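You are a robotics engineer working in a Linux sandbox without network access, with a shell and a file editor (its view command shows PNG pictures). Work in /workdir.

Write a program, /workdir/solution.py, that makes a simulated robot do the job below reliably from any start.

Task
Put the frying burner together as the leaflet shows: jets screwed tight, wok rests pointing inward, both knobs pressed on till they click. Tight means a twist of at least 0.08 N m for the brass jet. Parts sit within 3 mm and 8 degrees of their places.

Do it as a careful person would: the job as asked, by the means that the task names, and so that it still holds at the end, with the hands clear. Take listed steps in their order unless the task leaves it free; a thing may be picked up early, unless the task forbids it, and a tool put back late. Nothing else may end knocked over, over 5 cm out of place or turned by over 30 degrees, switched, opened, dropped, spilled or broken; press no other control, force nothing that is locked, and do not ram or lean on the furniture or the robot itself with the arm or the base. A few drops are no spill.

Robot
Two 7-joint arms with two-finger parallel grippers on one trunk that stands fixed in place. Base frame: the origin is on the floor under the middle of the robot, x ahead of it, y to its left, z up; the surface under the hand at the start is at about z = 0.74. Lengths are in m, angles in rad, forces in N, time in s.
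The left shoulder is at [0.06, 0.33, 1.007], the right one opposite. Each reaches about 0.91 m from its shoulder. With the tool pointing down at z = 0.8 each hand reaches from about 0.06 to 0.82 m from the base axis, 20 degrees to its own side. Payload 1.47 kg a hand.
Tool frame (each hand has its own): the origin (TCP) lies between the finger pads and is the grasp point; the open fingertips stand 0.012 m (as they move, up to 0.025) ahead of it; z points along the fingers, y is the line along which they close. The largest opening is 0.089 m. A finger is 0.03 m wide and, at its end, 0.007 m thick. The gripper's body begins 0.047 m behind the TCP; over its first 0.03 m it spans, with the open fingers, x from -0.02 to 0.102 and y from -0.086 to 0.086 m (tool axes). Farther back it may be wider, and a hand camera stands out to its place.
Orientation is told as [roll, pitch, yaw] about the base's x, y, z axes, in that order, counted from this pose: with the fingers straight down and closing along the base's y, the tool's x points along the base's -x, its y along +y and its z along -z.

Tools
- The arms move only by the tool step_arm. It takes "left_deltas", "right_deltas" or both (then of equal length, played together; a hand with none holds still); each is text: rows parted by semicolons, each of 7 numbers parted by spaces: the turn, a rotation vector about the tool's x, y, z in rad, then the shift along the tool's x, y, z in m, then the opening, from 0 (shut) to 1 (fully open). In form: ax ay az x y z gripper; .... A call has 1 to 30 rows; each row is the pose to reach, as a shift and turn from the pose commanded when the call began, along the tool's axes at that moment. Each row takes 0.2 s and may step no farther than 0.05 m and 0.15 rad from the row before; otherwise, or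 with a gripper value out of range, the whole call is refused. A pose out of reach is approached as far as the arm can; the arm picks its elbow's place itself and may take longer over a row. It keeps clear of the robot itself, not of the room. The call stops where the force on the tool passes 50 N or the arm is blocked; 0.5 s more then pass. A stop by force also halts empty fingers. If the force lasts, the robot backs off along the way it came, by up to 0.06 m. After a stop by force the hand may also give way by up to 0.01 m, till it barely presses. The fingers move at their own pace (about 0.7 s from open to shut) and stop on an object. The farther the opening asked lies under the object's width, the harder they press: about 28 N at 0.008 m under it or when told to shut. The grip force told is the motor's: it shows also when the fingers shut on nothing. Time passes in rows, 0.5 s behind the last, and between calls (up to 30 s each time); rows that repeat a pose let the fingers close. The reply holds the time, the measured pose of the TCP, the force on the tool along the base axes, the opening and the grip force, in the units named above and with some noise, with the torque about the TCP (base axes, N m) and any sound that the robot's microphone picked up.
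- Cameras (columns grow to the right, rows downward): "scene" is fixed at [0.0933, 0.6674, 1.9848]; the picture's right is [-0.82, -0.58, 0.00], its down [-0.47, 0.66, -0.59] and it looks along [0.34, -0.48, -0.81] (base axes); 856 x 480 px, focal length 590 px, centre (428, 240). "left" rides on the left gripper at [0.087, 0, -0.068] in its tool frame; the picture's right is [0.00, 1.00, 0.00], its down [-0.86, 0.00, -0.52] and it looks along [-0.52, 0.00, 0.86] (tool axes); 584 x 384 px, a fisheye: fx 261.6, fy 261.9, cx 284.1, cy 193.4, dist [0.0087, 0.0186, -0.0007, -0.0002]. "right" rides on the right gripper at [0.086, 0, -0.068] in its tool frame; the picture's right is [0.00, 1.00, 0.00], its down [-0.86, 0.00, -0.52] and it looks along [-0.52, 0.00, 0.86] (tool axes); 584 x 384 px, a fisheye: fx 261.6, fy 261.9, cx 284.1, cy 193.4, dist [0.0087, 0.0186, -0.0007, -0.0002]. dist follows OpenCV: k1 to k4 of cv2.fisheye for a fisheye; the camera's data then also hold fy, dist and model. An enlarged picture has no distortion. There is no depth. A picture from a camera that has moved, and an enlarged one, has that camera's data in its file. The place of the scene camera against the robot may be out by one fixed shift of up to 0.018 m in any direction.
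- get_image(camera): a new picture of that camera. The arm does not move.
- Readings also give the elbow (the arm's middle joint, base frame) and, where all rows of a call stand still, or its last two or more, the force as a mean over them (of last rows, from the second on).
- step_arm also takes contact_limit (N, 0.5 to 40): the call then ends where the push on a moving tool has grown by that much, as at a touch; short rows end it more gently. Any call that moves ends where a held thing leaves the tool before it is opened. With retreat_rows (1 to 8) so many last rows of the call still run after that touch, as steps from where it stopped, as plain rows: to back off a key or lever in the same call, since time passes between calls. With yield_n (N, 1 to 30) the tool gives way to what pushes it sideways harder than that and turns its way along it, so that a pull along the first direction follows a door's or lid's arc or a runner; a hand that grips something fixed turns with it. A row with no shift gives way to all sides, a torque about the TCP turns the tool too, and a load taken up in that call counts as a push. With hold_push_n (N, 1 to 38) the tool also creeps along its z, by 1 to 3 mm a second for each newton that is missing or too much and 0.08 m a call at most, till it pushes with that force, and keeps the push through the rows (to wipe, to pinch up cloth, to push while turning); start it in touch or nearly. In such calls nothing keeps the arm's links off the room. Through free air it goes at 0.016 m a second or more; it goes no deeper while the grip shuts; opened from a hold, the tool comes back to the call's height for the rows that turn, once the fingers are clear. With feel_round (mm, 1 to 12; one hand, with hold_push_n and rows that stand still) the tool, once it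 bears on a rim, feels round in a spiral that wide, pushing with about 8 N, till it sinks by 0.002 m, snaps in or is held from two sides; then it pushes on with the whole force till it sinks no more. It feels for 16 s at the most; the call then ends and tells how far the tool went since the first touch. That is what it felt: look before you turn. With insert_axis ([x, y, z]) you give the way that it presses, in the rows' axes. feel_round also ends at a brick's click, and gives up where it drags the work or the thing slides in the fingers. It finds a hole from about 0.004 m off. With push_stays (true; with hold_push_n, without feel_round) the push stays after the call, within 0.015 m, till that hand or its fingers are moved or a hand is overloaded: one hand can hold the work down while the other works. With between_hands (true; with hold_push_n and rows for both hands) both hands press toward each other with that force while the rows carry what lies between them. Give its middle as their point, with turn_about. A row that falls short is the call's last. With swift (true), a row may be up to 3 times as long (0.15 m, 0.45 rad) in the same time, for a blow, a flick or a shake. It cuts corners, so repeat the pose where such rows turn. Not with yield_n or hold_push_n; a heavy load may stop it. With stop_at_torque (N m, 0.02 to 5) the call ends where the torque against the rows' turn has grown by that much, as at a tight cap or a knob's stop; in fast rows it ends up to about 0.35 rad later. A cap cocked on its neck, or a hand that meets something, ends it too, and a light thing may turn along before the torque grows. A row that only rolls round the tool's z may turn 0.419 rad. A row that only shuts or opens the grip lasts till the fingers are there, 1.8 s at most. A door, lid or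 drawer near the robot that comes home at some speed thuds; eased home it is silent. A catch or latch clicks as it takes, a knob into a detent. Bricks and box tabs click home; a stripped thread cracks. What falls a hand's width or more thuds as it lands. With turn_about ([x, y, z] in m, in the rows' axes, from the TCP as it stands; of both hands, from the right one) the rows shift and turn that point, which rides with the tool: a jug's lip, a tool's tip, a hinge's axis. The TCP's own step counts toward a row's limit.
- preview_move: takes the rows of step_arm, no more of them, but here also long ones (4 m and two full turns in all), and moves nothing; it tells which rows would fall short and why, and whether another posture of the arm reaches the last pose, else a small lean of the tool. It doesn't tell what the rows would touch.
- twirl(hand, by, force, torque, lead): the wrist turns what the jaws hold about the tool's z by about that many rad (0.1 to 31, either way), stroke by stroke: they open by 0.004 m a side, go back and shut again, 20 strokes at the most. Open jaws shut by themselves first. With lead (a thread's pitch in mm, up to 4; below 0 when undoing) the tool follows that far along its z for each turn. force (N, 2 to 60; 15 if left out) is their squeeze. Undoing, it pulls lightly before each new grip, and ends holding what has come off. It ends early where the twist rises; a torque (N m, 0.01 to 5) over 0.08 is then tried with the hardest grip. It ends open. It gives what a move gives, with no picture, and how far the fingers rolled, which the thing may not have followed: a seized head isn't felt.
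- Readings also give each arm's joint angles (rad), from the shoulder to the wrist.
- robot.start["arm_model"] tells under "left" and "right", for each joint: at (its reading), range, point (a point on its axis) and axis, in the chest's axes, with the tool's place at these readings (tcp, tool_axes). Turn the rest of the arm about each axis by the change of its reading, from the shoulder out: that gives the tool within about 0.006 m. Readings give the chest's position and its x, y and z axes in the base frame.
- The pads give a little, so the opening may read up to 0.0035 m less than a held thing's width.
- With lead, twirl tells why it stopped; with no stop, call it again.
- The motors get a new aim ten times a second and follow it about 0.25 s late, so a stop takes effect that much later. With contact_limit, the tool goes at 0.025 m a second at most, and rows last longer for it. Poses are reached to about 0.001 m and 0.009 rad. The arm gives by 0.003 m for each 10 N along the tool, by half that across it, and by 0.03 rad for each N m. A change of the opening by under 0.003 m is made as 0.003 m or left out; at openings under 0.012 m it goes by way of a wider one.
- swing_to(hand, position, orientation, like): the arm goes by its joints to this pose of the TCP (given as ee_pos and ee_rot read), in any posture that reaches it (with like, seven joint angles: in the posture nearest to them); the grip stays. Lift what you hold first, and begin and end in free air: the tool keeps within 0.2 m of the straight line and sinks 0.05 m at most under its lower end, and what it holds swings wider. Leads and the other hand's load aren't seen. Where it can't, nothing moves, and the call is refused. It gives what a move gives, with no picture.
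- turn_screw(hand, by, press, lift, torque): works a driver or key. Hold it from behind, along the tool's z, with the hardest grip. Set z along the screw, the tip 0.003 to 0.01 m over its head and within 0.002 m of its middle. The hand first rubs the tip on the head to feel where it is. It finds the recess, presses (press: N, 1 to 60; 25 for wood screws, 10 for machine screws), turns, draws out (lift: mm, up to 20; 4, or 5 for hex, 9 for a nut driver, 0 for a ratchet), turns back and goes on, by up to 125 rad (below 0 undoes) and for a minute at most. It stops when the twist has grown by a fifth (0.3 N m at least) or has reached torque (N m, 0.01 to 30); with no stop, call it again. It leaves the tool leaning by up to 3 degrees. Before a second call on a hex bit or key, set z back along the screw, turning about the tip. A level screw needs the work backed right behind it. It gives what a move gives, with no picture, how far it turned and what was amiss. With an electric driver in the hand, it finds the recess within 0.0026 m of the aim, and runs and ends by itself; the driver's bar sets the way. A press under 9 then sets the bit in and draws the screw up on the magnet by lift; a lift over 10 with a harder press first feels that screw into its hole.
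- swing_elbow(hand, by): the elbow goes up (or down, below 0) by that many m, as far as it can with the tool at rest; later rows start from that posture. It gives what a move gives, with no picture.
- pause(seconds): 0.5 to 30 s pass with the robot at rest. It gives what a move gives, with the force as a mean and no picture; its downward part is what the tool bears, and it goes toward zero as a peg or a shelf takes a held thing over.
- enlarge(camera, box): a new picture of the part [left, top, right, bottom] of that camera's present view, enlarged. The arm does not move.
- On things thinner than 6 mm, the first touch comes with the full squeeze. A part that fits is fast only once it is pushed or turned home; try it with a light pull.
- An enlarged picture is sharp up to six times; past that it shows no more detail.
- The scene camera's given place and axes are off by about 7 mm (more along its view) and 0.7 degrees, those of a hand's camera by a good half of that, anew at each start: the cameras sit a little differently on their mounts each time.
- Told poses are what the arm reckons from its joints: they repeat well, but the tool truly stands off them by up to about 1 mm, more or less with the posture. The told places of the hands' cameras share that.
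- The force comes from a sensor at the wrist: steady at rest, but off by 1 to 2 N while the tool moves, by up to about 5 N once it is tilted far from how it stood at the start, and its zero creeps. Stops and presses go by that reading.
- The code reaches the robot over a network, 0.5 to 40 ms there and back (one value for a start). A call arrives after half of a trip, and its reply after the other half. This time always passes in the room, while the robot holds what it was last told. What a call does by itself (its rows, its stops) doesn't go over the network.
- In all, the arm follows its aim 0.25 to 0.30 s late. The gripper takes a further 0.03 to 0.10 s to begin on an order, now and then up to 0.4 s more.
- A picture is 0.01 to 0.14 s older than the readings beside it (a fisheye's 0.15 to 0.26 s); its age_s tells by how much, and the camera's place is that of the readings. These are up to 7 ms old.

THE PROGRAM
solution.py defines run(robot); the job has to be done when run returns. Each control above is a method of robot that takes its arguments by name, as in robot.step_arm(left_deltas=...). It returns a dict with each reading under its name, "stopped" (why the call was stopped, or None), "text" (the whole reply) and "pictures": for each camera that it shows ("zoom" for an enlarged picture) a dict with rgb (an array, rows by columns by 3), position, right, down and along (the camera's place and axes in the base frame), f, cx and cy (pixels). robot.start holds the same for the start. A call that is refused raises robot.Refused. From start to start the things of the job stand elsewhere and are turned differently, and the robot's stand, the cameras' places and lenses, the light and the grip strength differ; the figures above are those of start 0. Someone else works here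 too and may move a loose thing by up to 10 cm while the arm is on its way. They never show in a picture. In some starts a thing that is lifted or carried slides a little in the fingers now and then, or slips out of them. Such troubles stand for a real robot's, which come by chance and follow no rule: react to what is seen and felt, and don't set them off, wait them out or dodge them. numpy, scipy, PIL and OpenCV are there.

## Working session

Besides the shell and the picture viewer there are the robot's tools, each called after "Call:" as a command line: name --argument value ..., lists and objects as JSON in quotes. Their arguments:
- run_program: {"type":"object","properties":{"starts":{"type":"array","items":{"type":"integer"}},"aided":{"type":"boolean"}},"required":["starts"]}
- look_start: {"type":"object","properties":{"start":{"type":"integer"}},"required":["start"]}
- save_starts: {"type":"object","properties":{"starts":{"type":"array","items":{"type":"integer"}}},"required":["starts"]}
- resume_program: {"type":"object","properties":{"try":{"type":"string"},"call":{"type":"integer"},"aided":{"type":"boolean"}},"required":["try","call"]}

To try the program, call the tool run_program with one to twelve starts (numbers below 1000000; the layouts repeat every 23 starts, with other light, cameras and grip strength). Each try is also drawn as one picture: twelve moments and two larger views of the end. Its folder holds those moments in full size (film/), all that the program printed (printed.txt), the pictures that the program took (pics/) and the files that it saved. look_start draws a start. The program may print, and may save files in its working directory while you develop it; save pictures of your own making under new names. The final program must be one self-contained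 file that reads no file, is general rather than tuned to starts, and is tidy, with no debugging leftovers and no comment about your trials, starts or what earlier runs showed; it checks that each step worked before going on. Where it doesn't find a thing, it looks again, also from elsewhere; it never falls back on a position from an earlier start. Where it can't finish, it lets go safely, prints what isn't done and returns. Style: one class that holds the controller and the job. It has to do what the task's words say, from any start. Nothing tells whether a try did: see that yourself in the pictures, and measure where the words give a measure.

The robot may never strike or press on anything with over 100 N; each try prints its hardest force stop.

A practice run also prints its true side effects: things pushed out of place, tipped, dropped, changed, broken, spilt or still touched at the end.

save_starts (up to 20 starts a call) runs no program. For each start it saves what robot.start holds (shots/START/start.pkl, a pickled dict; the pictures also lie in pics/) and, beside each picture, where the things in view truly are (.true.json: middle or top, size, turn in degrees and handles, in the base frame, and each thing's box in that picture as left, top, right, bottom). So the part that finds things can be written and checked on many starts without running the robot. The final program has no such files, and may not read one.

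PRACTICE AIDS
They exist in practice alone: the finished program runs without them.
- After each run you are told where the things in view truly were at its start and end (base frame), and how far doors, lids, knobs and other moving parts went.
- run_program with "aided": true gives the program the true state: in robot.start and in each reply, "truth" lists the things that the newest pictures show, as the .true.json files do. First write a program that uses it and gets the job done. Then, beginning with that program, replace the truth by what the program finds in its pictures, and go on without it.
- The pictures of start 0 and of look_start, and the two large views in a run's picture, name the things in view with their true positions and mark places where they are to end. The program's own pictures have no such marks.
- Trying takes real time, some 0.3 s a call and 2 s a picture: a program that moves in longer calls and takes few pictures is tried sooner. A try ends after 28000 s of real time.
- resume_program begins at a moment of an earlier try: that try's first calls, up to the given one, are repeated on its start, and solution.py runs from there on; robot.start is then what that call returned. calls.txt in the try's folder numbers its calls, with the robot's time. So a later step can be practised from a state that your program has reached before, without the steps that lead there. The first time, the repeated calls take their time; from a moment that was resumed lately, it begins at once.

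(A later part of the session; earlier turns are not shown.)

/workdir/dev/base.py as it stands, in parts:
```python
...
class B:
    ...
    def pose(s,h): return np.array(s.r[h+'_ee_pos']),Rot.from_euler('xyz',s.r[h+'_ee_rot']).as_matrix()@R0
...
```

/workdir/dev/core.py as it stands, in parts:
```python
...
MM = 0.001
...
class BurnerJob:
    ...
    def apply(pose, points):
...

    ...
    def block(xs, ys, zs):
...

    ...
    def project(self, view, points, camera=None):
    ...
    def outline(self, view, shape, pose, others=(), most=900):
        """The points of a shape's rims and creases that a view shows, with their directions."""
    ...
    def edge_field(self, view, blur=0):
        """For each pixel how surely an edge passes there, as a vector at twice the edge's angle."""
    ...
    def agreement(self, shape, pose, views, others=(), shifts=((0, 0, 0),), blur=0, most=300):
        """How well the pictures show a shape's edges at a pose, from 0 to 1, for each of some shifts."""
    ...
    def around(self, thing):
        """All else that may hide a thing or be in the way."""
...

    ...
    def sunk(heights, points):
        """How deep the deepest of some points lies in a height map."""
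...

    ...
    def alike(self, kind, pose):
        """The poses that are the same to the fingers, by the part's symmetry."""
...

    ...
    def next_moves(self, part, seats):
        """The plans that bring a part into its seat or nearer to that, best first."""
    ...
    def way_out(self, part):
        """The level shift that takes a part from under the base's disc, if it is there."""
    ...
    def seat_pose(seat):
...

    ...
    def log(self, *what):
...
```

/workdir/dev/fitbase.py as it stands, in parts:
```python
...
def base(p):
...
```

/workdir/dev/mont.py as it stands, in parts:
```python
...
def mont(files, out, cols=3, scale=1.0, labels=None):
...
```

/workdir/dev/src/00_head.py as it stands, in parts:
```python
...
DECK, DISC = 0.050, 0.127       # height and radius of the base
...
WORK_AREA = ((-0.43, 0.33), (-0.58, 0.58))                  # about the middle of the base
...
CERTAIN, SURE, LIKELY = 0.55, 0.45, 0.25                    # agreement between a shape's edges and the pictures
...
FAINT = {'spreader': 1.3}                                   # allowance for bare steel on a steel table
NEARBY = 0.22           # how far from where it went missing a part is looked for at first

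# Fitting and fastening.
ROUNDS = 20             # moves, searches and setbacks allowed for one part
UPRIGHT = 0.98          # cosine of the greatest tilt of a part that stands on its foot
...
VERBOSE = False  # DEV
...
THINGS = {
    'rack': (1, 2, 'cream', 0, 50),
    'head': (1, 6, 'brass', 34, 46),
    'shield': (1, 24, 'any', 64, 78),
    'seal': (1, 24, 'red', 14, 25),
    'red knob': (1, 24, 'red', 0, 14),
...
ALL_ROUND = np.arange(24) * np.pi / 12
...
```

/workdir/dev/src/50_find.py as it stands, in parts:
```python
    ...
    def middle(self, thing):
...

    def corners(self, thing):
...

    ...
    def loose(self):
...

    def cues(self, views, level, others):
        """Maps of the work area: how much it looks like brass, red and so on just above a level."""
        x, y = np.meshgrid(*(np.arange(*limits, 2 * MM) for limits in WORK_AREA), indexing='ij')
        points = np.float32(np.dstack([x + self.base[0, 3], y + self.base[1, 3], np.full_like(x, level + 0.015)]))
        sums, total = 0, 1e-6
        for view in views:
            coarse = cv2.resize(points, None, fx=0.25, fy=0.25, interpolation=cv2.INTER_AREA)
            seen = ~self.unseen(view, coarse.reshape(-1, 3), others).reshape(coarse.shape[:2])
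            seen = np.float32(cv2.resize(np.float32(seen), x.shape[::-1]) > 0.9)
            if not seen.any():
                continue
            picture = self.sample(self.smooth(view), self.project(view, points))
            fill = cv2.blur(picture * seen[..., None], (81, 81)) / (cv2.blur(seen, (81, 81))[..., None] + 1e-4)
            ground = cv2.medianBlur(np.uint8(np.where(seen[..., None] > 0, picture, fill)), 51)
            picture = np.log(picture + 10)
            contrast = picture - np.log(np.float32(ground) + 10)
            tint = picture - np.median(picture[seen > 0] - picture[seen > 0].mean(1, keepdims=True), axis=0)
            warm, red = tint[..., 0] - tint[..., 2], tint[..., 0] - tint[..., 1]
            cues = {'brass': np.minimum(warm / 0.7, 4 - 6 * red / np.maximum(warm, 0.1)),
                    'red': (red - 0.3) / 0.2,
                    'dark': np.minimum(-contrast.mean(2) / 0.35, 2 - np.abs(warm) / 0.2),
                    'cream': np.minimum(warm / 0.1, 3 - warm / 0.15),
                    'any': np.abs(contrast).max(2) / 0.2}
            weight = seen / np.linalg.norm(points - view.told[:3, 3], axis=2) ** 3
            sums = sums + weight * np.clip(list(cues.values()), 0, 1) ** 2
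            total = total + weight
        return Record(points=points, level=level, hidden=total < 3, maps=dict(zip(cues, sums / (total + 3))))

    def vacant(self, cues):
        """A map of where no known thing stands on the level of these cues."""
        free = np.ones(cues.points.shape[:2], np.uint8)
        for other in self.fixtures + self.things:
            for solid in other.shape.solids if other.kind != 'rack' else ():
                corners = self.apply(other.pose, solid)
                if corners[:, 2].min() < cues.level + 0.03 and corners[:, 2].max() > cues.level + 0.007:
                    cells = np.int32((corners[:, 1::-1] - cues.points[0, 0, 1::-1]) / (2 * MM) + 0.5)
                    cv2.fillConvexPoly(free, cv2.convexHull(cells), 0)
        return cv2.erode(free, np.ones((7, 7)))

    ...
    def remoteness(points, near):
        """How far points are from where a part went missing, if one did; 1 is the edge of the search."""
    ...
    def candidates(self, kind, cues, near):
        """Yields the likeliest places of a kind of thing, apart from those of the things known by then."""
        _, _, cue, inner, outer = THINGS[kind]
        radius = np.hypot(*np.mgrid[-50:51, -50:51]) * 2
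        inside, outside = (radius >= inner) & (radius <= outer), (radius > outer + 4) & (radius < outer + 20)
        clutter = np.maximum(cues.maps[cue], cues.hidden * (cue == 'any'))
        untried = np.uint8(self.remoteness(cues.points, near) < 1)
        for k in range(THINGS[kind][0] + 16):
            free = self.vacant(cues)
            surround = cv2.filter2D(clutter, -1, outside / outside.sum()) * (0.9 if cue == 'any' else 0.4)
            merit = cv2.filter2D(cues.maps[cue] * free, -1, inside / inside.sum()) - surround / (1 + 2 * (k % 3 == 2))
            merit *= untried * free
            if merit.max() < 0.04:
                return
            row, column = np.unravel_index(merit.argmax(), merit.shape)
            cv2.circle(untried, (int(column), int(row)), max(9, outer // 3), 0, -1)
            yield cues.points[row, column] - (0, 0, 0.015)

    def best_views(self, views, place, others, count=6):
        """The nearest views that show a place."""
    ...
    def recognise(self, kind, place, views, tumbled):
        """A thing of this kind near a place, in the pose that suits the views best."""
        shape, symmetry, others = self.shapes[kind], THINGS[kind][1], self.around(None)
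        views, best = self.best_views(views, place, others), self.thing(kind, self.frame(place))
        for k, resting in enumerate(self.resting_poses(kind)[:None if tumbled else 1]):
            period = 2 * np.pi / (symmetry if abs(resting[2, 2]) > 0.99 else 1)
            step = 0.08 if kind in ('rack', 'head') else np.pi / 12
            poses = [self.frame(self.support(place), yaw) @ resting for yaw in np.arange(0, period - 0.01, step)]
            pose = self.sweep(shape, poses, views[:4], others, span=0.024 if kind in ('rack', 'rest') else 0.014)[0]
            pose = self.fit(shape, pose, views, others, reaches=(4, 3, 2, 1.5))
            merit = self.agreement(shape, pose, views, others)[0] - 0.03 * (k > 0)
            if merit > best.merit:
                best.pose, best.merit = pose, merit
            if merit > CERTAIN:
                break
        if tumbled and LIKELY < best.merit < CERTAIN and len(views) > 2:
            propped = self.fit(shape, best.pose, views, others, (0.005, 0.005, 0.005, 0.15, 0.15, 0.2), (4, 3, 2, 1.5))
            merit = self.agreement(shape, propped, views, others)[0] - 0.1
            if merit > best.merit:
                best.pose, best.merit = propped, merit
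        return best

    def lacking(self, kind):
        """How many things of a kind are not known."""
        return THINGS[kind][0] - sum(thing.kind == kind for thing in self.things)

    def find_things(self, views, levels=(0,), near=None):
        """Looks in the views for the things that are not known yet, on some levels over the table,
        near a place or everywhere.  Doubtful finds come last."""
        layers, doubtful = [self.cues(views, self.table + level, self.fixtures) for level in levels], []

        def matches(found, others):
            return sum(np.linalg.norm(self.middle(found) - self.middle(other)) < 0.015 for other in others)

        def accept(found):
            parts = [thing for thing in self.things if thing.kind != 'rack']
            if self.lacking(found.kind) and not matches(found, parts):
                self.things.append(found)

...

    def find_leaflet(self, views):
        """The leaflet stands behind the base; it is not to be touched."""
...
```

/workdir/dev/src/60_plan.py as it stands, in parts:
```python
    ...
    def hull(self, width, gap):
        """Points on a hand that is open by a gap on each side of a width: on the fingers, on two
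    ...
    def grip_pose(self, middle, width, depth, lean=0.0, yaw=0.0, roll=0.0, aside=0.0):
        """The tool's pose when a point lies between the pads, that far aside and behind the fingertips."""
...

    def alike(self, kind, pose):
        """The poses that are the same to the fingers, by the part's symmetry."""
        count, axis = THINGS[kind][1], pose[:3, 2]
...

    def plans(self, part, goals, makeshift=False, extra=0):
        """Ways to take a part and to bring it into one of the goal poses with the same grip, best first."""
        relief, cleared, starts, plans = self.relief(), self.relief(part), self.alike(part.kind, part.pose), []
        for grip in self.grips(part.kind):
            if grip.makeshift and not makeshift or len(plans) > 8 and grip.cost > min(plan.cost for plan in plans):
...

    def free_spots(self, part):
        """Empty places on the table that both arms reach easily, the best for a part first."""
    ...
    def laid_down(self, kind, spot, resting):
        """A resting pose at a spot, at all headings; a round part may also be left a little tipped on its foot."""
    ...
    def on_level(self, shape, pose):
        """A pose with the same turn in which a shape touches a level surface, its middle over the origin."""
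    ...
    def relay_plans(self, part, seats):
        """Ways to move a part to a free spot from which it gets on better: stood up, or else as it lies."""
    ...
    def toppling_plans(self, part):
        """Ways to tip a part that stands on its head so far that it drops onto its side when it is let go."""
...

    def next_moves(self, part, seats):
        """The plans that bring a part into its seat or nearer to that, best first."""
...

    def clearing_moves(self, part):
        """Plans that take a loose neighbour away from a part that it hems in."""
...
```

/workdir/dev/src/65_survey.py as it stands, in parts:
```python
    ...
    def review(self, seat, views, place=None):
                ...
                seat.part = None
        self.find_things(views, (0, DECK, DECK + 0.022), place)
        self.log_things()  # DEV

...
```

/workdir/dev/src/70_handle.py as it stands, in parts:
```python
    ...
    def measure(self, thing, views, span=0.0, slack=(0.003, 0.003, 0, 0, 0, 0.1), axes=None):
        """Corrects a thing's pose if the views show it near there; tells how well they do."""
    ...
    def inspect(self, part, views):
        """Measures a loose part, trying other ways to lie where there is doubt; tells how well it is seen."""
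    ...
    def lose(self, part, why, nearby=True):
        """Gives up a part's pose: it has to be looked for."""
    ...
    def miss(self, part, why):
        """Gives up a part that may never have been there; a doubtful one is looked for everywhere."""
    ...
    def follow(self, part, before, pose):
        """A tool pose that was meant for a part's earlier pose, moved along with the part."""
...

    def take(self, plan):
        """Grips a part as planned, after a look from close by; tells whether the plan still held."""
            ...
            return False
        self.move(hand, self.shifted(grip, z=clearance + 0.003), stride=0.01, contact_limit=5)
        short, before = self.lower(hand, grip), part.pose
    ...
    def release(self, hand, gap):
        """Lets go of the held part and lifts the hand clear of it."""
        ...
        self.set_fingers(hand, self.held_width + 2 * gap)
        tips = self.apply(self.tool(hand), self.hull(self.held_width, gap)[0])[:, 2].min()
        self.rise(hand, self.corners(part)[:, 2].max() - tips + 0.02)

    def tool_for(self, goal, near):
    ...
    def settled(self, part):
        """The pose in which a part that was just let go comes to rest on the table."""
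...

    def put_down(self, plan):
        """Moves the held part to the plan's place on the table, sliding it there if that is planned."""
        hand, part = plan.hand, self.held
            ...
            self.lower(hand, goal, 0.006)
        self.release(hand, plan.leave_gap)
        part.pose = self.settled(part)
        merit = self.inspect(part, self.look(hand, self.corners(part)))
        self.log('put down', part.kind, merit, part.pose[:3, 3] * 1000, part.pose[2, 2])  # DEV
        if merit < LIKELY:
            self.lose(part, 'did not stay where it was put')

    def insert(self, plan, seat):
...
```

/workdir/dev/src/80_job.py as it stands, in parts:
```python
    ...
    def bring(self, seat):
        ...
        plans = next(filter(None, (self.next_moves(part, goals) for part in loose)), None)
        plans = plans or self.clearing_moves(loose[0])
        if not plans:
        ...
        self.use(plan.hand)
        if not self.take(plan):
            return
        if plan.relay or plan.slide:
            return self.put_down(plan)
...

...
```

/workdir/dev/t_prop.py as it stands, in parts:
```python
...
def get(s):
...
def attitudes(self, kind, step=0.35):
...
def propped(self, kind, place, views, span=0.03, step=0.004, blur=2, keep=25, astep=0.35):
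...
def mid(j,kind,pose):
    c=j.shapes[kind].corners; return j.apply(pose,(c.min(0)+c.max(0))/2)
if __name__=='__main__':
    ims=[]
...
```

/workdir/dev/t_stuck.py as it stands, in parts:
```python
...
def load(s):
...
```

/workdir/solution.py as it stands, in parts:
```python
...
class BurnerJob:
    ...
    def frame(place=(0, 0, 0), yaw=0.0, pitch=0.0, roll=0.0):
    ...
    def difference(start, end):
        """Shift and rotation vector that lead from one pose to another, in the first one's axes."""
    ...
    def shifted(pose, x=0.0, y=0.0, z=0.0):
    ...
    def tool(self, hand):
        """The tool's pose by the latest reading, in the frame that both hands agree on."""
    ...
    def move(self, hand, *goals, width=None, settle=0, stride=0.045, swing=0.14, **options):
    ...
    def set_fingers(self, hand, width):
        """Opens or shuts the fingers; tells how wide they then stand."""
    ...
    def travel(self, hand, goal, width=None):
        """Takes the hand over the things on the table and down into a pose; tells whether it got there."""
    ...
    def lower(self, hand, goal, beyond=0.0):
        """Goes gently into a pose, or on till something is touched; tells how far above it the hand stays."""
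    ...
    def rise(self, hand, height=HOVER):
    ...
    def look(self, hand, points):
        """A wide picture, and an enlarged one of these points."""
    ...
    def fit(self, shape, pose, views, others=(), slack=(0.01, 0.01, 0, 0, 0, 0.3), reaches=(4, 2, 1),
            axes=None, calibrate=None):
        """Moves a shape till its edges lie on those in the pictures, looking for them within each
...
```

View /tmp/v.png

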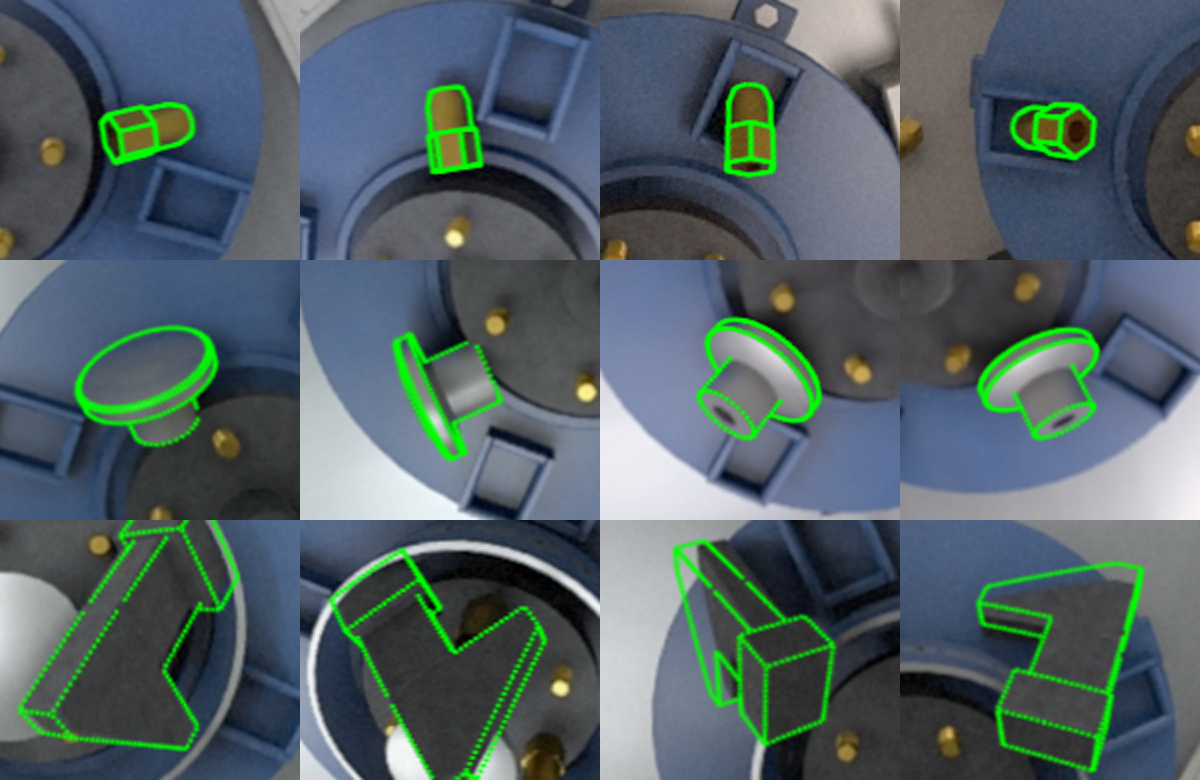

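```bash
cd /workdir/dev; cat > t_prop2.py <<'EOF'
from t_prop import *
import cProfile
def tiles(j, near, R=0.16):
    line=np.arange(-3,4)*0.06
    T=j.block(line,line,[0]); T=T[np.argsort(np.linalg.norm(T,axis=1))]; T=T[np.linalg.norm(T,axis=1)<R]+(*near[:2],0)
    relief=j.relief(); probe=j.block(*[np.linspace(-.05,.05,11)]*2,[0])
    out=[]
    for t in T:
        h=j.sunk(relief.fine,(t+probe)[:,None])
        if h.max()>j.table+0.005: out.append(t+(0,0,np.median(h)))
    return out
poses={}
for s in map(int,sys.argv[1:]):
    j,views,kind,p,near=get(s); t=time.time(); res=[]
    for place in tiles(j,near):
        out=propped(j,kind,place,views,keep=6,astep=0.4,step=0.005,blur=2.5)
        o=max(out,key=lambda o:o[0]); res.append((round(float(o[0]),2),int(np.linalg.norm(mid(j,kind,o[2])-p)*1000),len(res),o[2]))
    res.sort(key=lambda r:-r[0])
    print(s,kind,len(res),f'{time.time()-t:.0f}s',[r[:3] for r in res[:7]],flush=True)
    pickle.dump(res[0][3],open(f'/workdir/dev/pose{s}.pkl','wb'))
EOF
(OMP_NUM_THREADS=1 python3 t_prop2.py 12 16 17 14 > /tmp/a.txt &  OMP_NUM_THREADS=1 python3 t_prop2.py 15 19 21 18 > /tmp/b.txt; wait); cat /tmp/a.txt /tmp/b.txt
```

```text
12 jet 20 17s [(0.6, 189, 14), (0.58, 1, 0), (0.58, 1, 3), (0.58, 1, 4), (0.35, 144, 9), (0.28, 101, 11), (0.26, 187, 10)]
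16 jet 21 17s [(0.44, 1, 14), (0.29, 122, 5), (0.27, 237, 7), (0.26, 45, 10), (0.26, 105, 17), (0.26, 226, 19), (0.24, 113, 6)]
17 jet 21 20s [(0.66, 1, 0), (0.66, 1, 2), (0.62, 104, 15), (0.31, 135, 12), (0.23, 132, 14), (0.23, 126, 17), (0.23, 183, 19)]
14 rest 21 114s [(0.28, 143, 8), (0.27, 114, 4), (0.27, 112, 13), (0.27, 186, 16), (0.27, 161, 19), (0.26, 97, 11), (0.25, 141, 6)]
15 spreader 21 19s [(0.65, 1, 3), (0.26, 45, 2), (0.25, 89, 19), (0.23, 45, 7), (0.23, 108, 12), (0.23, 189, 17), (0.22, 37, 0)]
19 jet 14 12s [(0.5, 1, 0), (0.27, 118, 5), (0.27, 118, 12), (0.25, 111, 4), (0.24, 111, 8), (0.21, 109, 2), (0.21, 131, 11)]
21 spreader 17 17s [(0.82, 1, 0), (0.29, 138, 14), (0.26, 121, 10), (0.26, 85, 11), (0.26, 148, 16), (0.25, 97, 2), (0.25, 83, 3)]
18 rest 21 118s [(0.29, 237, 14), (0.28, 121, 8), (0.27, 165, 6), (0.27, 180, 15), (0.27, 124, 19), (0.26, 125, 12), (0.26, 121, 16)]
```

```bash
cd /workdir/dev; cat > t_prop3.py <<'EOF'
from t_prop import *
def residual(self, view):
    field = self.edge_field(view).copy()
    for thing in self.around(None):
        points = self.outline(view, thing.shape, thing.pose, self.around(thing), 9999)
        if len(points[0]):
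            P, T = self.apply(thing.pose, points[0]), points[1] @ thing.pose[:3,:3].T
            half = {'leaflet':5,'base':2,'shield':2.5}.get(thing.kind,1.5)*MM
            cv2.polylines(field, np.int32(self.project(view, np.stack([P-half*T,P+half*T],1))+0.5), False, (0,0), 3)
    return Record(**{**vars(view), 'cache': {0: field}})
def tiles(j, near, R=0.13):
    line=np.arange(-3,4)*0.06
    T=j.block(line,line,[0]); T=T[np.argsort(np.linalg.norm(T,axis=1))]; T=T[np.linalg.norm(T,axis=1)<R]+(*near[:2],0)
    relief=j.relief(); probe=j.block(*[np.linspace(-.05,.05,11)]*2,[0])
    out=[]
    for t in T:
        h=j.sunk(relief.fine,(t+probe)[:,None])
        if h.max()>j.table+0.005: out.append(t+(0,0,np.median(h)))
    return out
if __name__=='__main__':
  for s in map(int,sys.argv[1:]):
    j,views,kind,p,near=get(s); t=time.time(); res=[]
    j.fixtures=[f for f in j.fixtures]; sh=j.shapes['feet']; sh.points=sh.tangents=sh.face_a=sh.face_b=np.zeros((0,3))
    rv=[residual(j,v) for v in views]
    mont([np.uint8(np.linalg.norm(v.cache[0],axis=2)*255)[...,None].repeat(3,2) for v in rv[:2]],f'/tmp/f{s}.png',2,1)
    for place in tiles(j,near):
        out=propped(j,kind,place,rv,keep=10,astep=0.35,step=0.005,blur=2)
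        k=int(np.argmax([o[0] for o in out])); o=out[k]; res.append((round(float(o[0]),2),round(float(j.agreement(j.shapes[kind],o[2],views,j.around(None))[0]),2),int(np.linalg.norm(mid(j,kind,o[2])-p)*1000),len(res),k,o[2]))
    res.sort(key=lambda r:-r[0])
    print(s,kind,len(res),f'{time.time()-t:.0f}s',[r[:-1] for r in res[:7]],flush=True)
    pickle.dump(res[0][-1],open(f'/workdir/dev/pose{s}.pkl','wb'))
EOF
(OMP_NUM_THREADS=1 python3 t_prop3.py 14 > /tmp/a.txt &  OMP_NUM_THREADS=1 python3 t_prop3.py 18 > /tmp/b.txt; wait); cat /tmp/a.txt /tmp/b.txt
```

```text
14 rest 13 100s [(0.17, 0.34, 3, 0, 0), (0.16, 0.19, 125, 4, 0), (0.16, 0.17, 136, 12, 7), (0.15, 0.2, 124, 6, 6), (0.11, 0.12, 112, 3, 1), (0.11, 0.1, 94, 5, 3), (0.1, 0.13, 52, 1, 9)]
18 rest 13 105s [(0.27, 0.34, 2, 3, 0), (0.23, 0.23, 158, 12, 9), (0.18, 0.27, 115, 8, 4), (0.14, 0.2, 63, 0, 8), (0.14, 0.21, 62, 2, 1), (0.13, 0.16, 111, 4, 9), (0.13, 0.14, 174, 6, 4)]
```

View /tmp/f14.png

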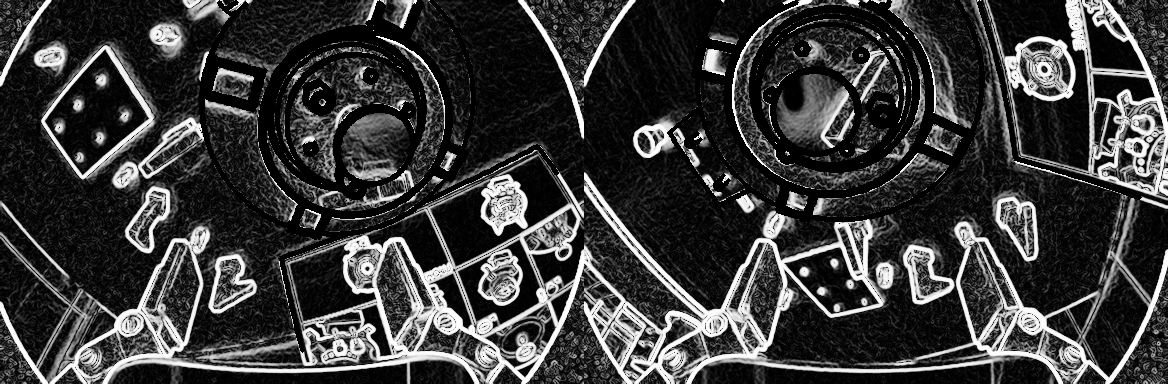

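```bash
cd /workdir/dev; cat > t_prop4.py <<'EOF'
from t_prop import *
def setup(s):
    j,views,kind,p,near=get(s); j.memo={}; j.shunned=[]; j.active='right'
    part=j.thing(kind,pickle.load(open(f'/workdir/dev/pose{s}.pkl','rb')))
    if np.linalg.norm(mid(j,kind,part.pose)-p)>0.01:
        out=propped(j,kind,p-(0,0,.015),views); part.pose=max(out,key=lambda o:o[0])[2]; pickle.dump(part.pose,open(f'/workdir/dev/pose{s}.pkl','wb'))
    j.things=j.things+[part]
    seat=next(x for x in j.seats if x.kind==kind and x.part is None); seat.host=next(t for t in j.fixtures+j.things if t.kind==seat.on)
    return j,part,j.alike(kind,j.seat_pose(seat))
tilt = lambda p: round(np.degrees(np.arccos(min(1, -p[2, 2]))))
if __name__=='__main__':
  for s in map(int,sys.argv[1:]):
    j,part,goals=setup(s); t=time.time()
    plans=j.next_moves(part,goals)
    print(s,part.kind,'axes z',part.pose[2,:3].round(2),'wayout',j.way_out(part),f'{time.time()-t:.0f}s',len(plans),[(p.hand,'relay'*p.relay,'mk'*p.grip.makeshift,round(p.cost,1),p.grip.width,tilt(p.take),tilt(p.leave)) for p in plans[:1]],flush=True)
EOF
(OMP_NUM_THREADS=1 python3 t_prop4.py 12 16 17 14 > /tmp/a.txt &  OMP_NUM_THREADS=1 python3 t_prop4.py 15 19 21 18 > /tmp/b.txt; wait); cat /tmp/a.txt /tmp/b.txt
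```

```text
12 jet axes z [-0.86 -0.4  -0.31] wayout None 1s 0 []
16 jet axes z [-0.9   0.38 -0.22] wayout [-0.00402642 -0.00915357  0.        ] 0s 0 []
17 jet axes z [-0.77 -0.07 -0.63] wayout None 6s 54 [('right', 'relay', 'mk', np.float64(27.6), 0.019, 6, 6)]
14 rest axes z [-0.41  0.65  0.64] wayout None 1s 0 []
15 spreader axes z [-0.95  0.07  0.29] wayout None 5s 175 [('left', 'relay', '', np.float64(2.2), 0.05, 46, 27)]
19 jet axes z [-0.9   0.43 -0.04] wayout [-0.00532977 -0.0084613   0.        ] 0s 0 []
21 spreader axes z [-0.77  0.01 -0.64] wayout None 6s 48 [('right', 'relay', '', np.float64(25.2), 0.05, 5, 5)]
18 rest axes z [-0.48  0.5  -0.72] wayout None 2s 0 []
```

```bash
cd /workdir/dev/src; python3 - <<'EOF'
import re
def sub(f, old, new):
    s=open(f).read(); assert s.count(old)==1,(f,old,s.count(old)); open(f,'w').write(s.replace(old,new))

sub('00_head.py', """NEARBY = 0.22           # how far from where it went missing a part is looked for at first
""", """NEARBY = 0.22           # how far from where it went missing a part is looked for at first
TILE, ATTITUDE_STEP = 0.06, 0.35                            # of the search for a part that is propped up
ANY_WAY = (0.005, 0.005, 0.005, 0.2, 0.2, 0.2)              # the slack of a fit to such a part
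""")

# ---- finding
sub('50_find.py', """            propped = self.fit(shape, best.pose, views, others, (0.005, 0.005, 0.005, 0.15, 0.15, 0.2), (4, 3, 2, 1.5))
""", """            propped = self.fit(shape, best.pose, views, others, ANY_WAY, (4, 3, 2, 1.5))
""")
sub('50_find.py', '''    def lacking(self, kind):
''', '''    def attitudes(self, kind):
        """Turns that cover all the ways in which a thing may be propped up."""
        return [self.frame(yaw=yaw, pitch=tilt) @ self.frame(yaw=spin)
                for tilt in np.arange(ATTITUDE_STEP / 2, np.pi, ATTITUDE_STEP)
                for yaw in np.arange(0, 2 * np.pi, ATTITUDE_STEP / np.sin(tilt))
                for spin in np.arange(0, 2 * np.pi / THINGS[kind][1], ATTITUDE_STEP)]

    def tiles(self, centre):
        """Yields the patches round a place that hold something for a part to rest on, the nearest first."""
        heights = self.relief().fine
        places = self.block(*[np.arange(-3, 4) * TILE] * 2, [0]) + (*centre[:2], 0)
        probes = self.block(*[np.linspace(-0.05, 0.05, 11)] * 2, [0])
        for place in sorted(places, key=lambda place: self.remoteness(place, centre)):
            levels = self.sunk(heights, (place + probes)[:, None])
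            if self.remoteness(place, centre) < 0.9 and levels.max() > self.table + 0.005:
                yield place + (0, 0, np.median(levels))

    def recognise_propped(self, kind, place, views):
        """A thing of this kind in the tile round a place that rests at any angle on or against others."""
        shape, others, heights = self.shapes[kind], self.around(None), self.relief().fine
        views, best, guesses = self.best_views(views, place, others, 4), self.thing(kind, self.frame(place)), []
        grid = self.block(*[np.linspace(-TILE / 2, TILE / 2, 13)] * 2, [0])
        for attitude in self.attitudes(kind):
            pose = self.frame(place) @ self.on_level(shape, attitude)
            points = self.apply(pose, shape.points[::len(shape.points) // 60])
            shifts = grid + np.outer(self.sunk(heights, points + grid[:, None]), (0, 0, 1))
            scores = self.agreement(shape, pose, views, (), shifts, 2, 80)
            guesses.append((scores.max(), self.shifted(pose, *shifts[scores.argmax()])))
        for _, pose in sorted(guesses, key=lambda guess: -guess[0])[:10]:
            pose = self.fit(shape, pose, views, others, ANY_WAY, (5, 4, 3, 2, 1.5))
            merit = self.agreement(shape, pose, views, others)[0]
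            if merit > best.merit:
                best.pose, best.merit = pose, merit
        return best

    def lacking(self, kind):
''')
s=open('50_find.py').read()
a=s.index('    def find_things('); b=s.index('    def find_leaflet(')
s=s[:a]+'''    def finds(self, views, near, fallen):
        """Yields what may be the things that are lacking: standing on the table, lying on it, and
        for one kind that may have fallen also propped up."""
        cues = self.cues(views)
        for tumbled, kind in product((False, True), THINGS):
            for place in self.candidates(kind, cues, near):
                yield self.recognise(kind, place, views, tumbled or kind == 'jet')
        for place in self.tiles(self.base[:3, 3] if near is None else near) if fallen else ():
            if self.lacking(fallen):
                yield self.recognise_propped(fallen, place, views)

    def find_things(self, views, near=None, fallen=None):
        """Looks in the views for the things that are not known yet, near a place or everywhere.
        Doubtful finds come last."""
        def matches(found, others):
            return sum(np.linalg.norm(self.middle(found) - self.middle(other)) < 0.015 for other in others)

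        def accept(found):
            parts = [thing for thing in self.things if thing.kind != 'rack']
            if self.lacking(found.kind) and not matches(found, parts):
                self.things.append(found)

        doubtful = []
        for found in self.finds(views, near, fallen):
            found.merit -= 0.15 * matches(found, [thing for thing in self.missed if thing.kind == found.kind])
            found.merit -= 0.1 * self.remoteness(self.middle(found), near)
            print('   ', found.kind, (self.middle(found) * 1000).round(), round(found.merit, 2), found.pose[2, 2].round(2)) if VERBOSE else 0  # DEV
            if found.merit > SURE:
                accept(found)
            elif found.merit > LIKELY:
                doubtful.append(found)
        for found in sorted(doubtful, key=lambda found: -found.merit):
            accept(found)

'''+s[b:]
open('50_find.py','w').write(s)
sub('50_find.py','''    def cues(self, views, level, others):
        """Maps of the work area: how much it looks like brass, red and so on just above a level."""
        x, y = np.meshgrid(*(np.arange(*limits, 2 * MM) for limits in WORK_AREA), indexing='ij')
        points = np.float32(np.dstack([x + self.base[0, 3], y + self.base[1, 3], np.full_like(x, level + 0.015)]))
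''','''    def cues(self, views):
        """Maps of the work area: how much it looks like brass, red and so on just above the table."""
        x, y = np.meshgrid(*(np.arange(*limits, 2 * MM) for limits in WORK_AREA), indexing='ij')
        points = np.float32(np.dstack([x, y, np.full_like(x, 0.015)]) + self.base[:3, 3])
''')
sub('50_find.py','coarse.reshape(-1, 3), others)','coarse.reshape(-1, 3), self.fixtures)')
sub('50_find.py','points=points, level=level, hidden','points=points, hidden')
sub('50_find.py','"""A map of where no known thing stands on the level of these cues."""','"""A map of where no known thing stands on the table."""')
sub('50_find.py','< cues.level + 0.03 and corners[:, 2].max() > cues.level + 0.007','< self.table + 0.03 and corners[:, 2].max() > self.table + 0.007')
sub('50_find.py','''"""Yields the likeliest places of a kind of thing, apart from those of the things known by then."""''','''"""Yields the likeliest places of a kind of thing while one is lacking, apart from those known by then."""''')
sub('50_find.py','''        for k in range(THINGS[kind][0] + 16):
            free = self.vacant(cues)
''','''        for k in range(THINGS[kind][0] + 16):
            if not self.lacking(kind):
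                return
            free = self.vacant(cues)
''')
sub('65_survey.py','self.find_things(views, (0, DECK, DECK + 0.022), place)','self.find_things(views, place, seat.kind)')

# ---- planning
sub('60_plan.py','''    def alike(self, kind, pose):
''','''    def pinches(self, part):
        """Makeshift grips from straight above across the top of a part, however it lies; the best have
        the fingers meet it at opposite points over its middle."""
        points, grips = self.apply(part.pose, part.shape.points), []
        inverse = np.linalg.inv(self.alike(part.kind, part.pose)[0])
        for yaw, depth, aside in product(ALL_ROUND, (0.008, 0.015, 0.022, 0.03), (0, 0.012, -0.012)):
            tips = self.frame((*self.middle(part)[:2], points[:, 2].max() - depth), yaw) @ self.frame((aside, 0, 0))
            local = self.apply(np.linalg.inv(tips), points)
            local = local[(np.abs(local[:, 0]) < 0.015) & (local[:, 2] > 0.002)]
            width = np.ptp(local[:, 1]) if len(local) else 0
            if 0.008 < width < 0.07:
                one, other = (local[side > side.max() - MM].mean(0) for side in (local[:, 1], -local[:, 1]))
                slant, lever = np.hypot(*(one - other)[::2]) / width, abs(aside + (one + other)[0] / 2)
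                pose = self.grip_pose(self.apply(tips, (0, (one + other)[1] / 2, 0)), width, 0, yaw=yaw)
                if slant < 0.6:
                    grips.append(Record(pose=inverse @ pose, width=width, cost=3 * slant + 50 * lever, makeshift=True))
        return sorted(grips, key=lambda grip: grip.cost)

    def touches(self, part):
        """Ways to set the shut fingertips on the top of a part, in the form of grips."""
        points, grips = self.apply(part.pose, part.shape.points), []
        inverse = np.linalg.inv(self.alike(part.kind, part.pose)[0])
        for shift in self.block(*[(0, 0.006, -0.006, 0.012, -0.012)] * 2, [0]):
            place = self.middle(part) + shift
            under = points[np.linalg.norm(points[:, :2] - place[:2], axis=1) < 0.012]
            for yaw in ALL_ROUND if len(under) else ():
                pose = self.grip_pose((*place[:2], under[:, 2].max() + 0.003), 0, 0, yaw=yaw)
                grips.append(Record(pose=inverse @ pose, width=0, cost=150 * np.linalg.norm(shift), makeshift=True))
        return sorted(grips, key=lambda grip: grip.cost)

    def alike(self, kind, pose):
''')
sub('60_plan.py','''    def plans(self, part, goals, makeshift=False, extra=0):
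''','''    def plans(self, part, goals, makeshift=False, extra=0, grips=None):
''')
sub('60_plan.py','for grip in self.grips(part.kind):','for grip in self.grips(part.kind) if grips is None else grips:')
s=open('60_plan.py').read()
a=s.index('    def next_moves(')
s=s[:a]+'''    def under_disc(self, part):
        """Whether a part lies partly under the base's disc, so that it cannot be lifted."""
        points = self.apply(part.pose, part.shape.points) - self.base[:3, 3]
        return ((points[:, 2] < 0.04) & (np.hypot(*points[:, :2].T) < DISC + 0.002)).any()

    def way_out(self, part, margin):
        """The level shift that takes a part clear of the base's disc by a margin, past as little as may be."""
        points, centre, ways = self.apply(part.pose, part.shape.points), self.base[:3, 3], []
        if self.under_disc(part):
            points, relief = points[points[:, 2] < self.table + 0.04], self.relief(part, self.fixtures[0])
        else:
            relief = self.relief(part)
        radial = np.arctan2(*(self.middle(part) - centre)[1::-1])
        for angle in radial + np.radians(np.arange(-80, 81, 10)):
            steps = np.arange(margin / 5, 0.2, 0.002)[:, None, None] * (np.cos(angle), np.sin(angle), 0)
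            clear = np.linalg.norm((points + steps - centre)[..., :2], axis=2).min(1) > DISC + margin
            count = np.argmax(clear) + 1 if clear.any() else len(steps)
            touches = (self.sunk(relief.fine, (points + steps[:count])[..., None, :]) > 0.002).sum()
            ways.append((touches + count, steps[count - 1, 0]))
        return min(ways, key=lambda way: way[0])[1]

    def sliding_plans(self, part, margin, grips=None):
        """Ways to slide a part away from the base."""
        goals = self.shifted(self.alike(part.kind, part.pose), *self.way_out(part, margin))
        plans = self.plans(part, goals, True, np.where(np.eye(len(goals)), 0, np.inf), grips)
        for plan in plans:
            plan.slide = True
        return plans

    def removal_plans(self, part, grips=None):
        """Ways to lift a part to a free spot as it lies."""
        for spot in () if self.under_disc(part) else self.free_spots(part):
            goals = self.laid_down(part.kind, spot, self.on_level(part.shape, part.pose))
            plans = self.plans(part, goals[:24], True, 0, grips)
            for plan in plans:
                plan.relay = True
            if plans:
                return plans
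        return []

    def next_moves(self, part, seats):
        """The plans that bring a part into its seat or nearer to that, best first."""
        if self.under_disc(part):
            return self.sliding_plans(part, 0.01)
        if part.pose[2, 2] < -0.7:
            return self.toppling_plans(part)
        plans = self.plans(part, seats, extra=0 if part.pose[2, 2] > UPRIGHT else 12)
        if not plans or plans[0].cost > 2:
            plans += self.relay_plans(part, seats)
        return sorted(plans, key=lambda plan: plan.cost)

    def freeing_moves(self, part):
        """Plans for a part that no grip fits: to take a loose neighbour away, to pinch it, or to drag it."""
        def distance(other):
            return np.linalg.norm(self.corners(other) - self.middle(part), axis=1).min()

        neighbours = [other for other in self.loose() if other is not part and other.kind != 'rack']
        removals = (self.removal_plans(other) for other in sorted(neighbours, key=distance) if distance(other) < 0.06)
        return (next(filter(None, removals), None) or self.removal_plans(part, self.pinches(part))
                or self.sliding_plans(part, 0.04, self.touches(part)))
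'''
open('60_plan.py','w').write(s)

# ---- handling
s=open('70_handle.py').read()
a=s.index('    def take('); b=s.index("        self.move(hand, self.shifted(grip, z=clearance + 0.003)")
s=s[:a]+'''    def overlap(self, part, tool, width, gap):
        """How far the fingertips reach below a part's top."""
        return self.corners(part)[:, 2].max() - self.apply(tool, self.hull(width, gap)[0])[:, 2].min()

    def approach(self, plan, clearance):
        """Looks at a part from close by; tells the tool's pose for the grip, if the plan still holds."""
        hand, part, width, before = plan.hand, plan.part, plan.grip.width, plan.part.pose
        if not self.travel(hand, self.shifted(plan.take, z=clearance + 0.02), width + 2 * plan.take_gap):
            raise RuntimeError(f'the hand did not get to the {part.kind}')
        views = self.look(hand, self.corners(part))
        if self.inspect(part, views) < LIKELY:
            self.miss(part, 'is not where it was')
        grip = self.follow(part, before, plan.take)
        shift, turn = np.linalg.norm(self.difference(plan.take, grip).reshape(2, 3), axis=1)
        if shift > 0.02 or turn > 0.2 or abs(part.pose[2, 2] - before[2, 2]) > 0.05:
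            return None
        for other in self.loose():
            if other is not part and np.linalg.norm(self.middle(other) - self.middle(part)) < 0.09:
                self.measure(other, views[:1], span=0.003, slack=(0.002, 0.002, 0, 0, 0, 0.03))
        crowding = self.crowding(self.relief(), self.shifted(grip, z=MM)[None], width, plan.take_gap - 0.7 * MM)
        return grip if np.isfinite(crowding[0]) else None

    def take(self, plan):
        """Grips a part as planned; tells whether the plan still held."""
        hand, part, width = plan.hand, plan.part, plan.grip.width
        clearance = self.overlap(part, plan.take, width, plan.take_gap)
        grip = self.approach(plan, clearance)
        if grip is None:
            return False
'''+s[b:]
open('70_handle.py','w').write(s)
sub('70_handle.py','''        tips = self.apply(self.tool(hand), self.hull(self.held_width, gap)[0])[:, 2].min()
        self.rise(hand, self.corners(part)[:, 2].max() - tips + 0.02)
''','''        self.rise(hand, self.overlap(part, self.tool(hand), self.held_width, gap) + 0.02)
''')
sub('70_handle.py','''    def put_down(self, plan):
''','''    def check_lying(self, hand, part):
        """Looks how a part has come to rest on the table."""
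        part.pose = self.settled(part)
        merit = self.inspect(part, self.look(hand, self.corners(part)))
        self.log('put down', part.kind, merit, part.pose[:3, 3] * 1000, part.pose[2, 2])  # DEV
        if merit < LIKELY:
            self.lose(part, 'did not stay where it was put')

    def drag(self, plan):
        """Sets the shut fingertips on a part and draws it along."""
        hand, part = plan.hand, plan.part
        touch = self.approach(plan, self.overlap(part, plan.take, 0, plan.take_gap))
        if touch is None:
            return
        self.set_fingers(hand, 0)
        if not -0.01 < self.lower(hand, touch, 0.012) < 0.002:
            self.rise(hand)
            self.miss(part, 'is not felt where it seems to be')
        start = self.shifted(self.aim[hand], z=-0.001)
        self.move(hand, start, self.shifted(start, *(plan.leave - plan.take)[:3, 3]), stride=0.004, contact_limit=12)
        part.pose = self.shifted(part.pose, *(self.aim[hand] - start)[:2, 3])
        self.rise(hand)
        self.check_lying(hand, part)

    def put_down(self, plan):
''')
sub('70_handle.py','''        self.release(hand, plan.leave_gap)
        part.pose = self.settled(part)
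        merit = self.inspect(part, self.look(hand, self.corners(part)))
        self.log('put down', part.kind, merit, part.pose[:3, 3] * 1000, part.pose[2, 2])  # DEV
        if merit < LIKELY:
            self.lose(part, 'did not stay where it was put')
''','''        self.release(hand, plan.leave_gap)
        self.check_lying(hand, part)
''')
sub('80_job.py','self.clearing_moves(loose[0])','self.freeing_moves(loose[0])')
sub('80_job.py','''        if not self.take(plan):
            return
''','''        if not plan.grip.width:
            return self.drag(plan)
        if not self.take(plan):
            return
''')
EOF
cd /workdir; grep -n "way_out\|clearing_moves" dev/src/*.py; dev/build.sh; cd dev; sed -i "s/plans=j.next_moves(part,goals)/plans=j.next_moves(part,goals) or j.freeing_moves(part)/; s/j.way_out(part),/j.under_disc(part),/; s/tilt(p.leave)) for/tilt(p.leave),round(p.grip.cost,2),((p.take[:3,3]-j.middle(part))*1000).round(),((p.leave-p.take)[:3,3]*1000).round()) for/" t_prop4.py
(OMP_NUM_THREADS=1 python3 t_prop4.py 12 16 17 14 > /tmp/a.txt &  OMP_NUM_THREADS=1 python3 t_prop4.py 15 19 21 18 > /tmp/b.txt; wait); cat /tmp/a.txt /tmp/b.txt | sed 's/np.float64//g'; cp /workdir/dev/final_0315.py /workdir/solution.py
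```

```text
dev/src/60_plan.py:263:    def way_out(self, part, margin):
dev/src/60_plan.py:281:        goals = self.shifted(self.alike(part.kind, part.pose), *self.way_out(part, margin))
1999 solution.py
12 jet axes z [-0.86 -0.4  -0.31] wayout False 3s 36 [('right', '', 'mk', (2.2), 0, 43, 43, (0.9), array([-11., -20.,  34.]), array([ 97., -48.,   0.]))]
16 jet axes z [-0.9   0.38 -0.22] wayout True 0s 17 [('right', '', 'mk', (0.4), 0, 0, 0, (0.0), array([ 0., -0., 39.]), array([-10., -39.,   0.]))]
17 jet axes z [-0.77 -0.07 -0.63] wayout False 7s 54 [('right', 'relay', 'mk', (27.6), 0.019, 6, 6, 4.0, array([ 3.,  6., 24.]), array([-196.,   58.,  -50.]))]
14 rest axes z [-0.41  0.65  0.64] wayout False 2s 10 [('right', 'relay', 'mk', (0.8), (0.012485095501659993), 0, 0, (0.43), array([-28., -12.,  56.]), array([-204.,  187.,  -76.]))]
15 spreader axes z [-0.95  0.07  0.29] wayout False 5s 175 [('left', 'relay', '', (2.2), 0.05, 46, 27, (0.57), array([ 1., 19.,  9.]), array([-121.,  100.,  -42.]))]
19 jet axes z [-0.9   0.43 -0.04] wayout True 0s 14 [('right', '', 'mk', (0.5), 0, 0, 0, (0.0), array([-0.,  0., 37.]), array([ -8., -39.,   0.]))]
21 spreader axes z [-0.77  0.01 -0.64] wayout False 7s 48 [('right', 'relay', '', (25.2), 0.05, 5, 5, 1.25, array([-1.,  3., 16.]), array([-242.,  135.,  -49.]))]
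18 rest axes z [-0.48  0.5  -0.72] wayout False 2s 14 [('left', 'relay', 'mk', (0.5), (0.02776015419267061), 0, 0, (0.22), array([ -7., -19.,  44.]), array([-238.,   79.,  -49.]))]
```

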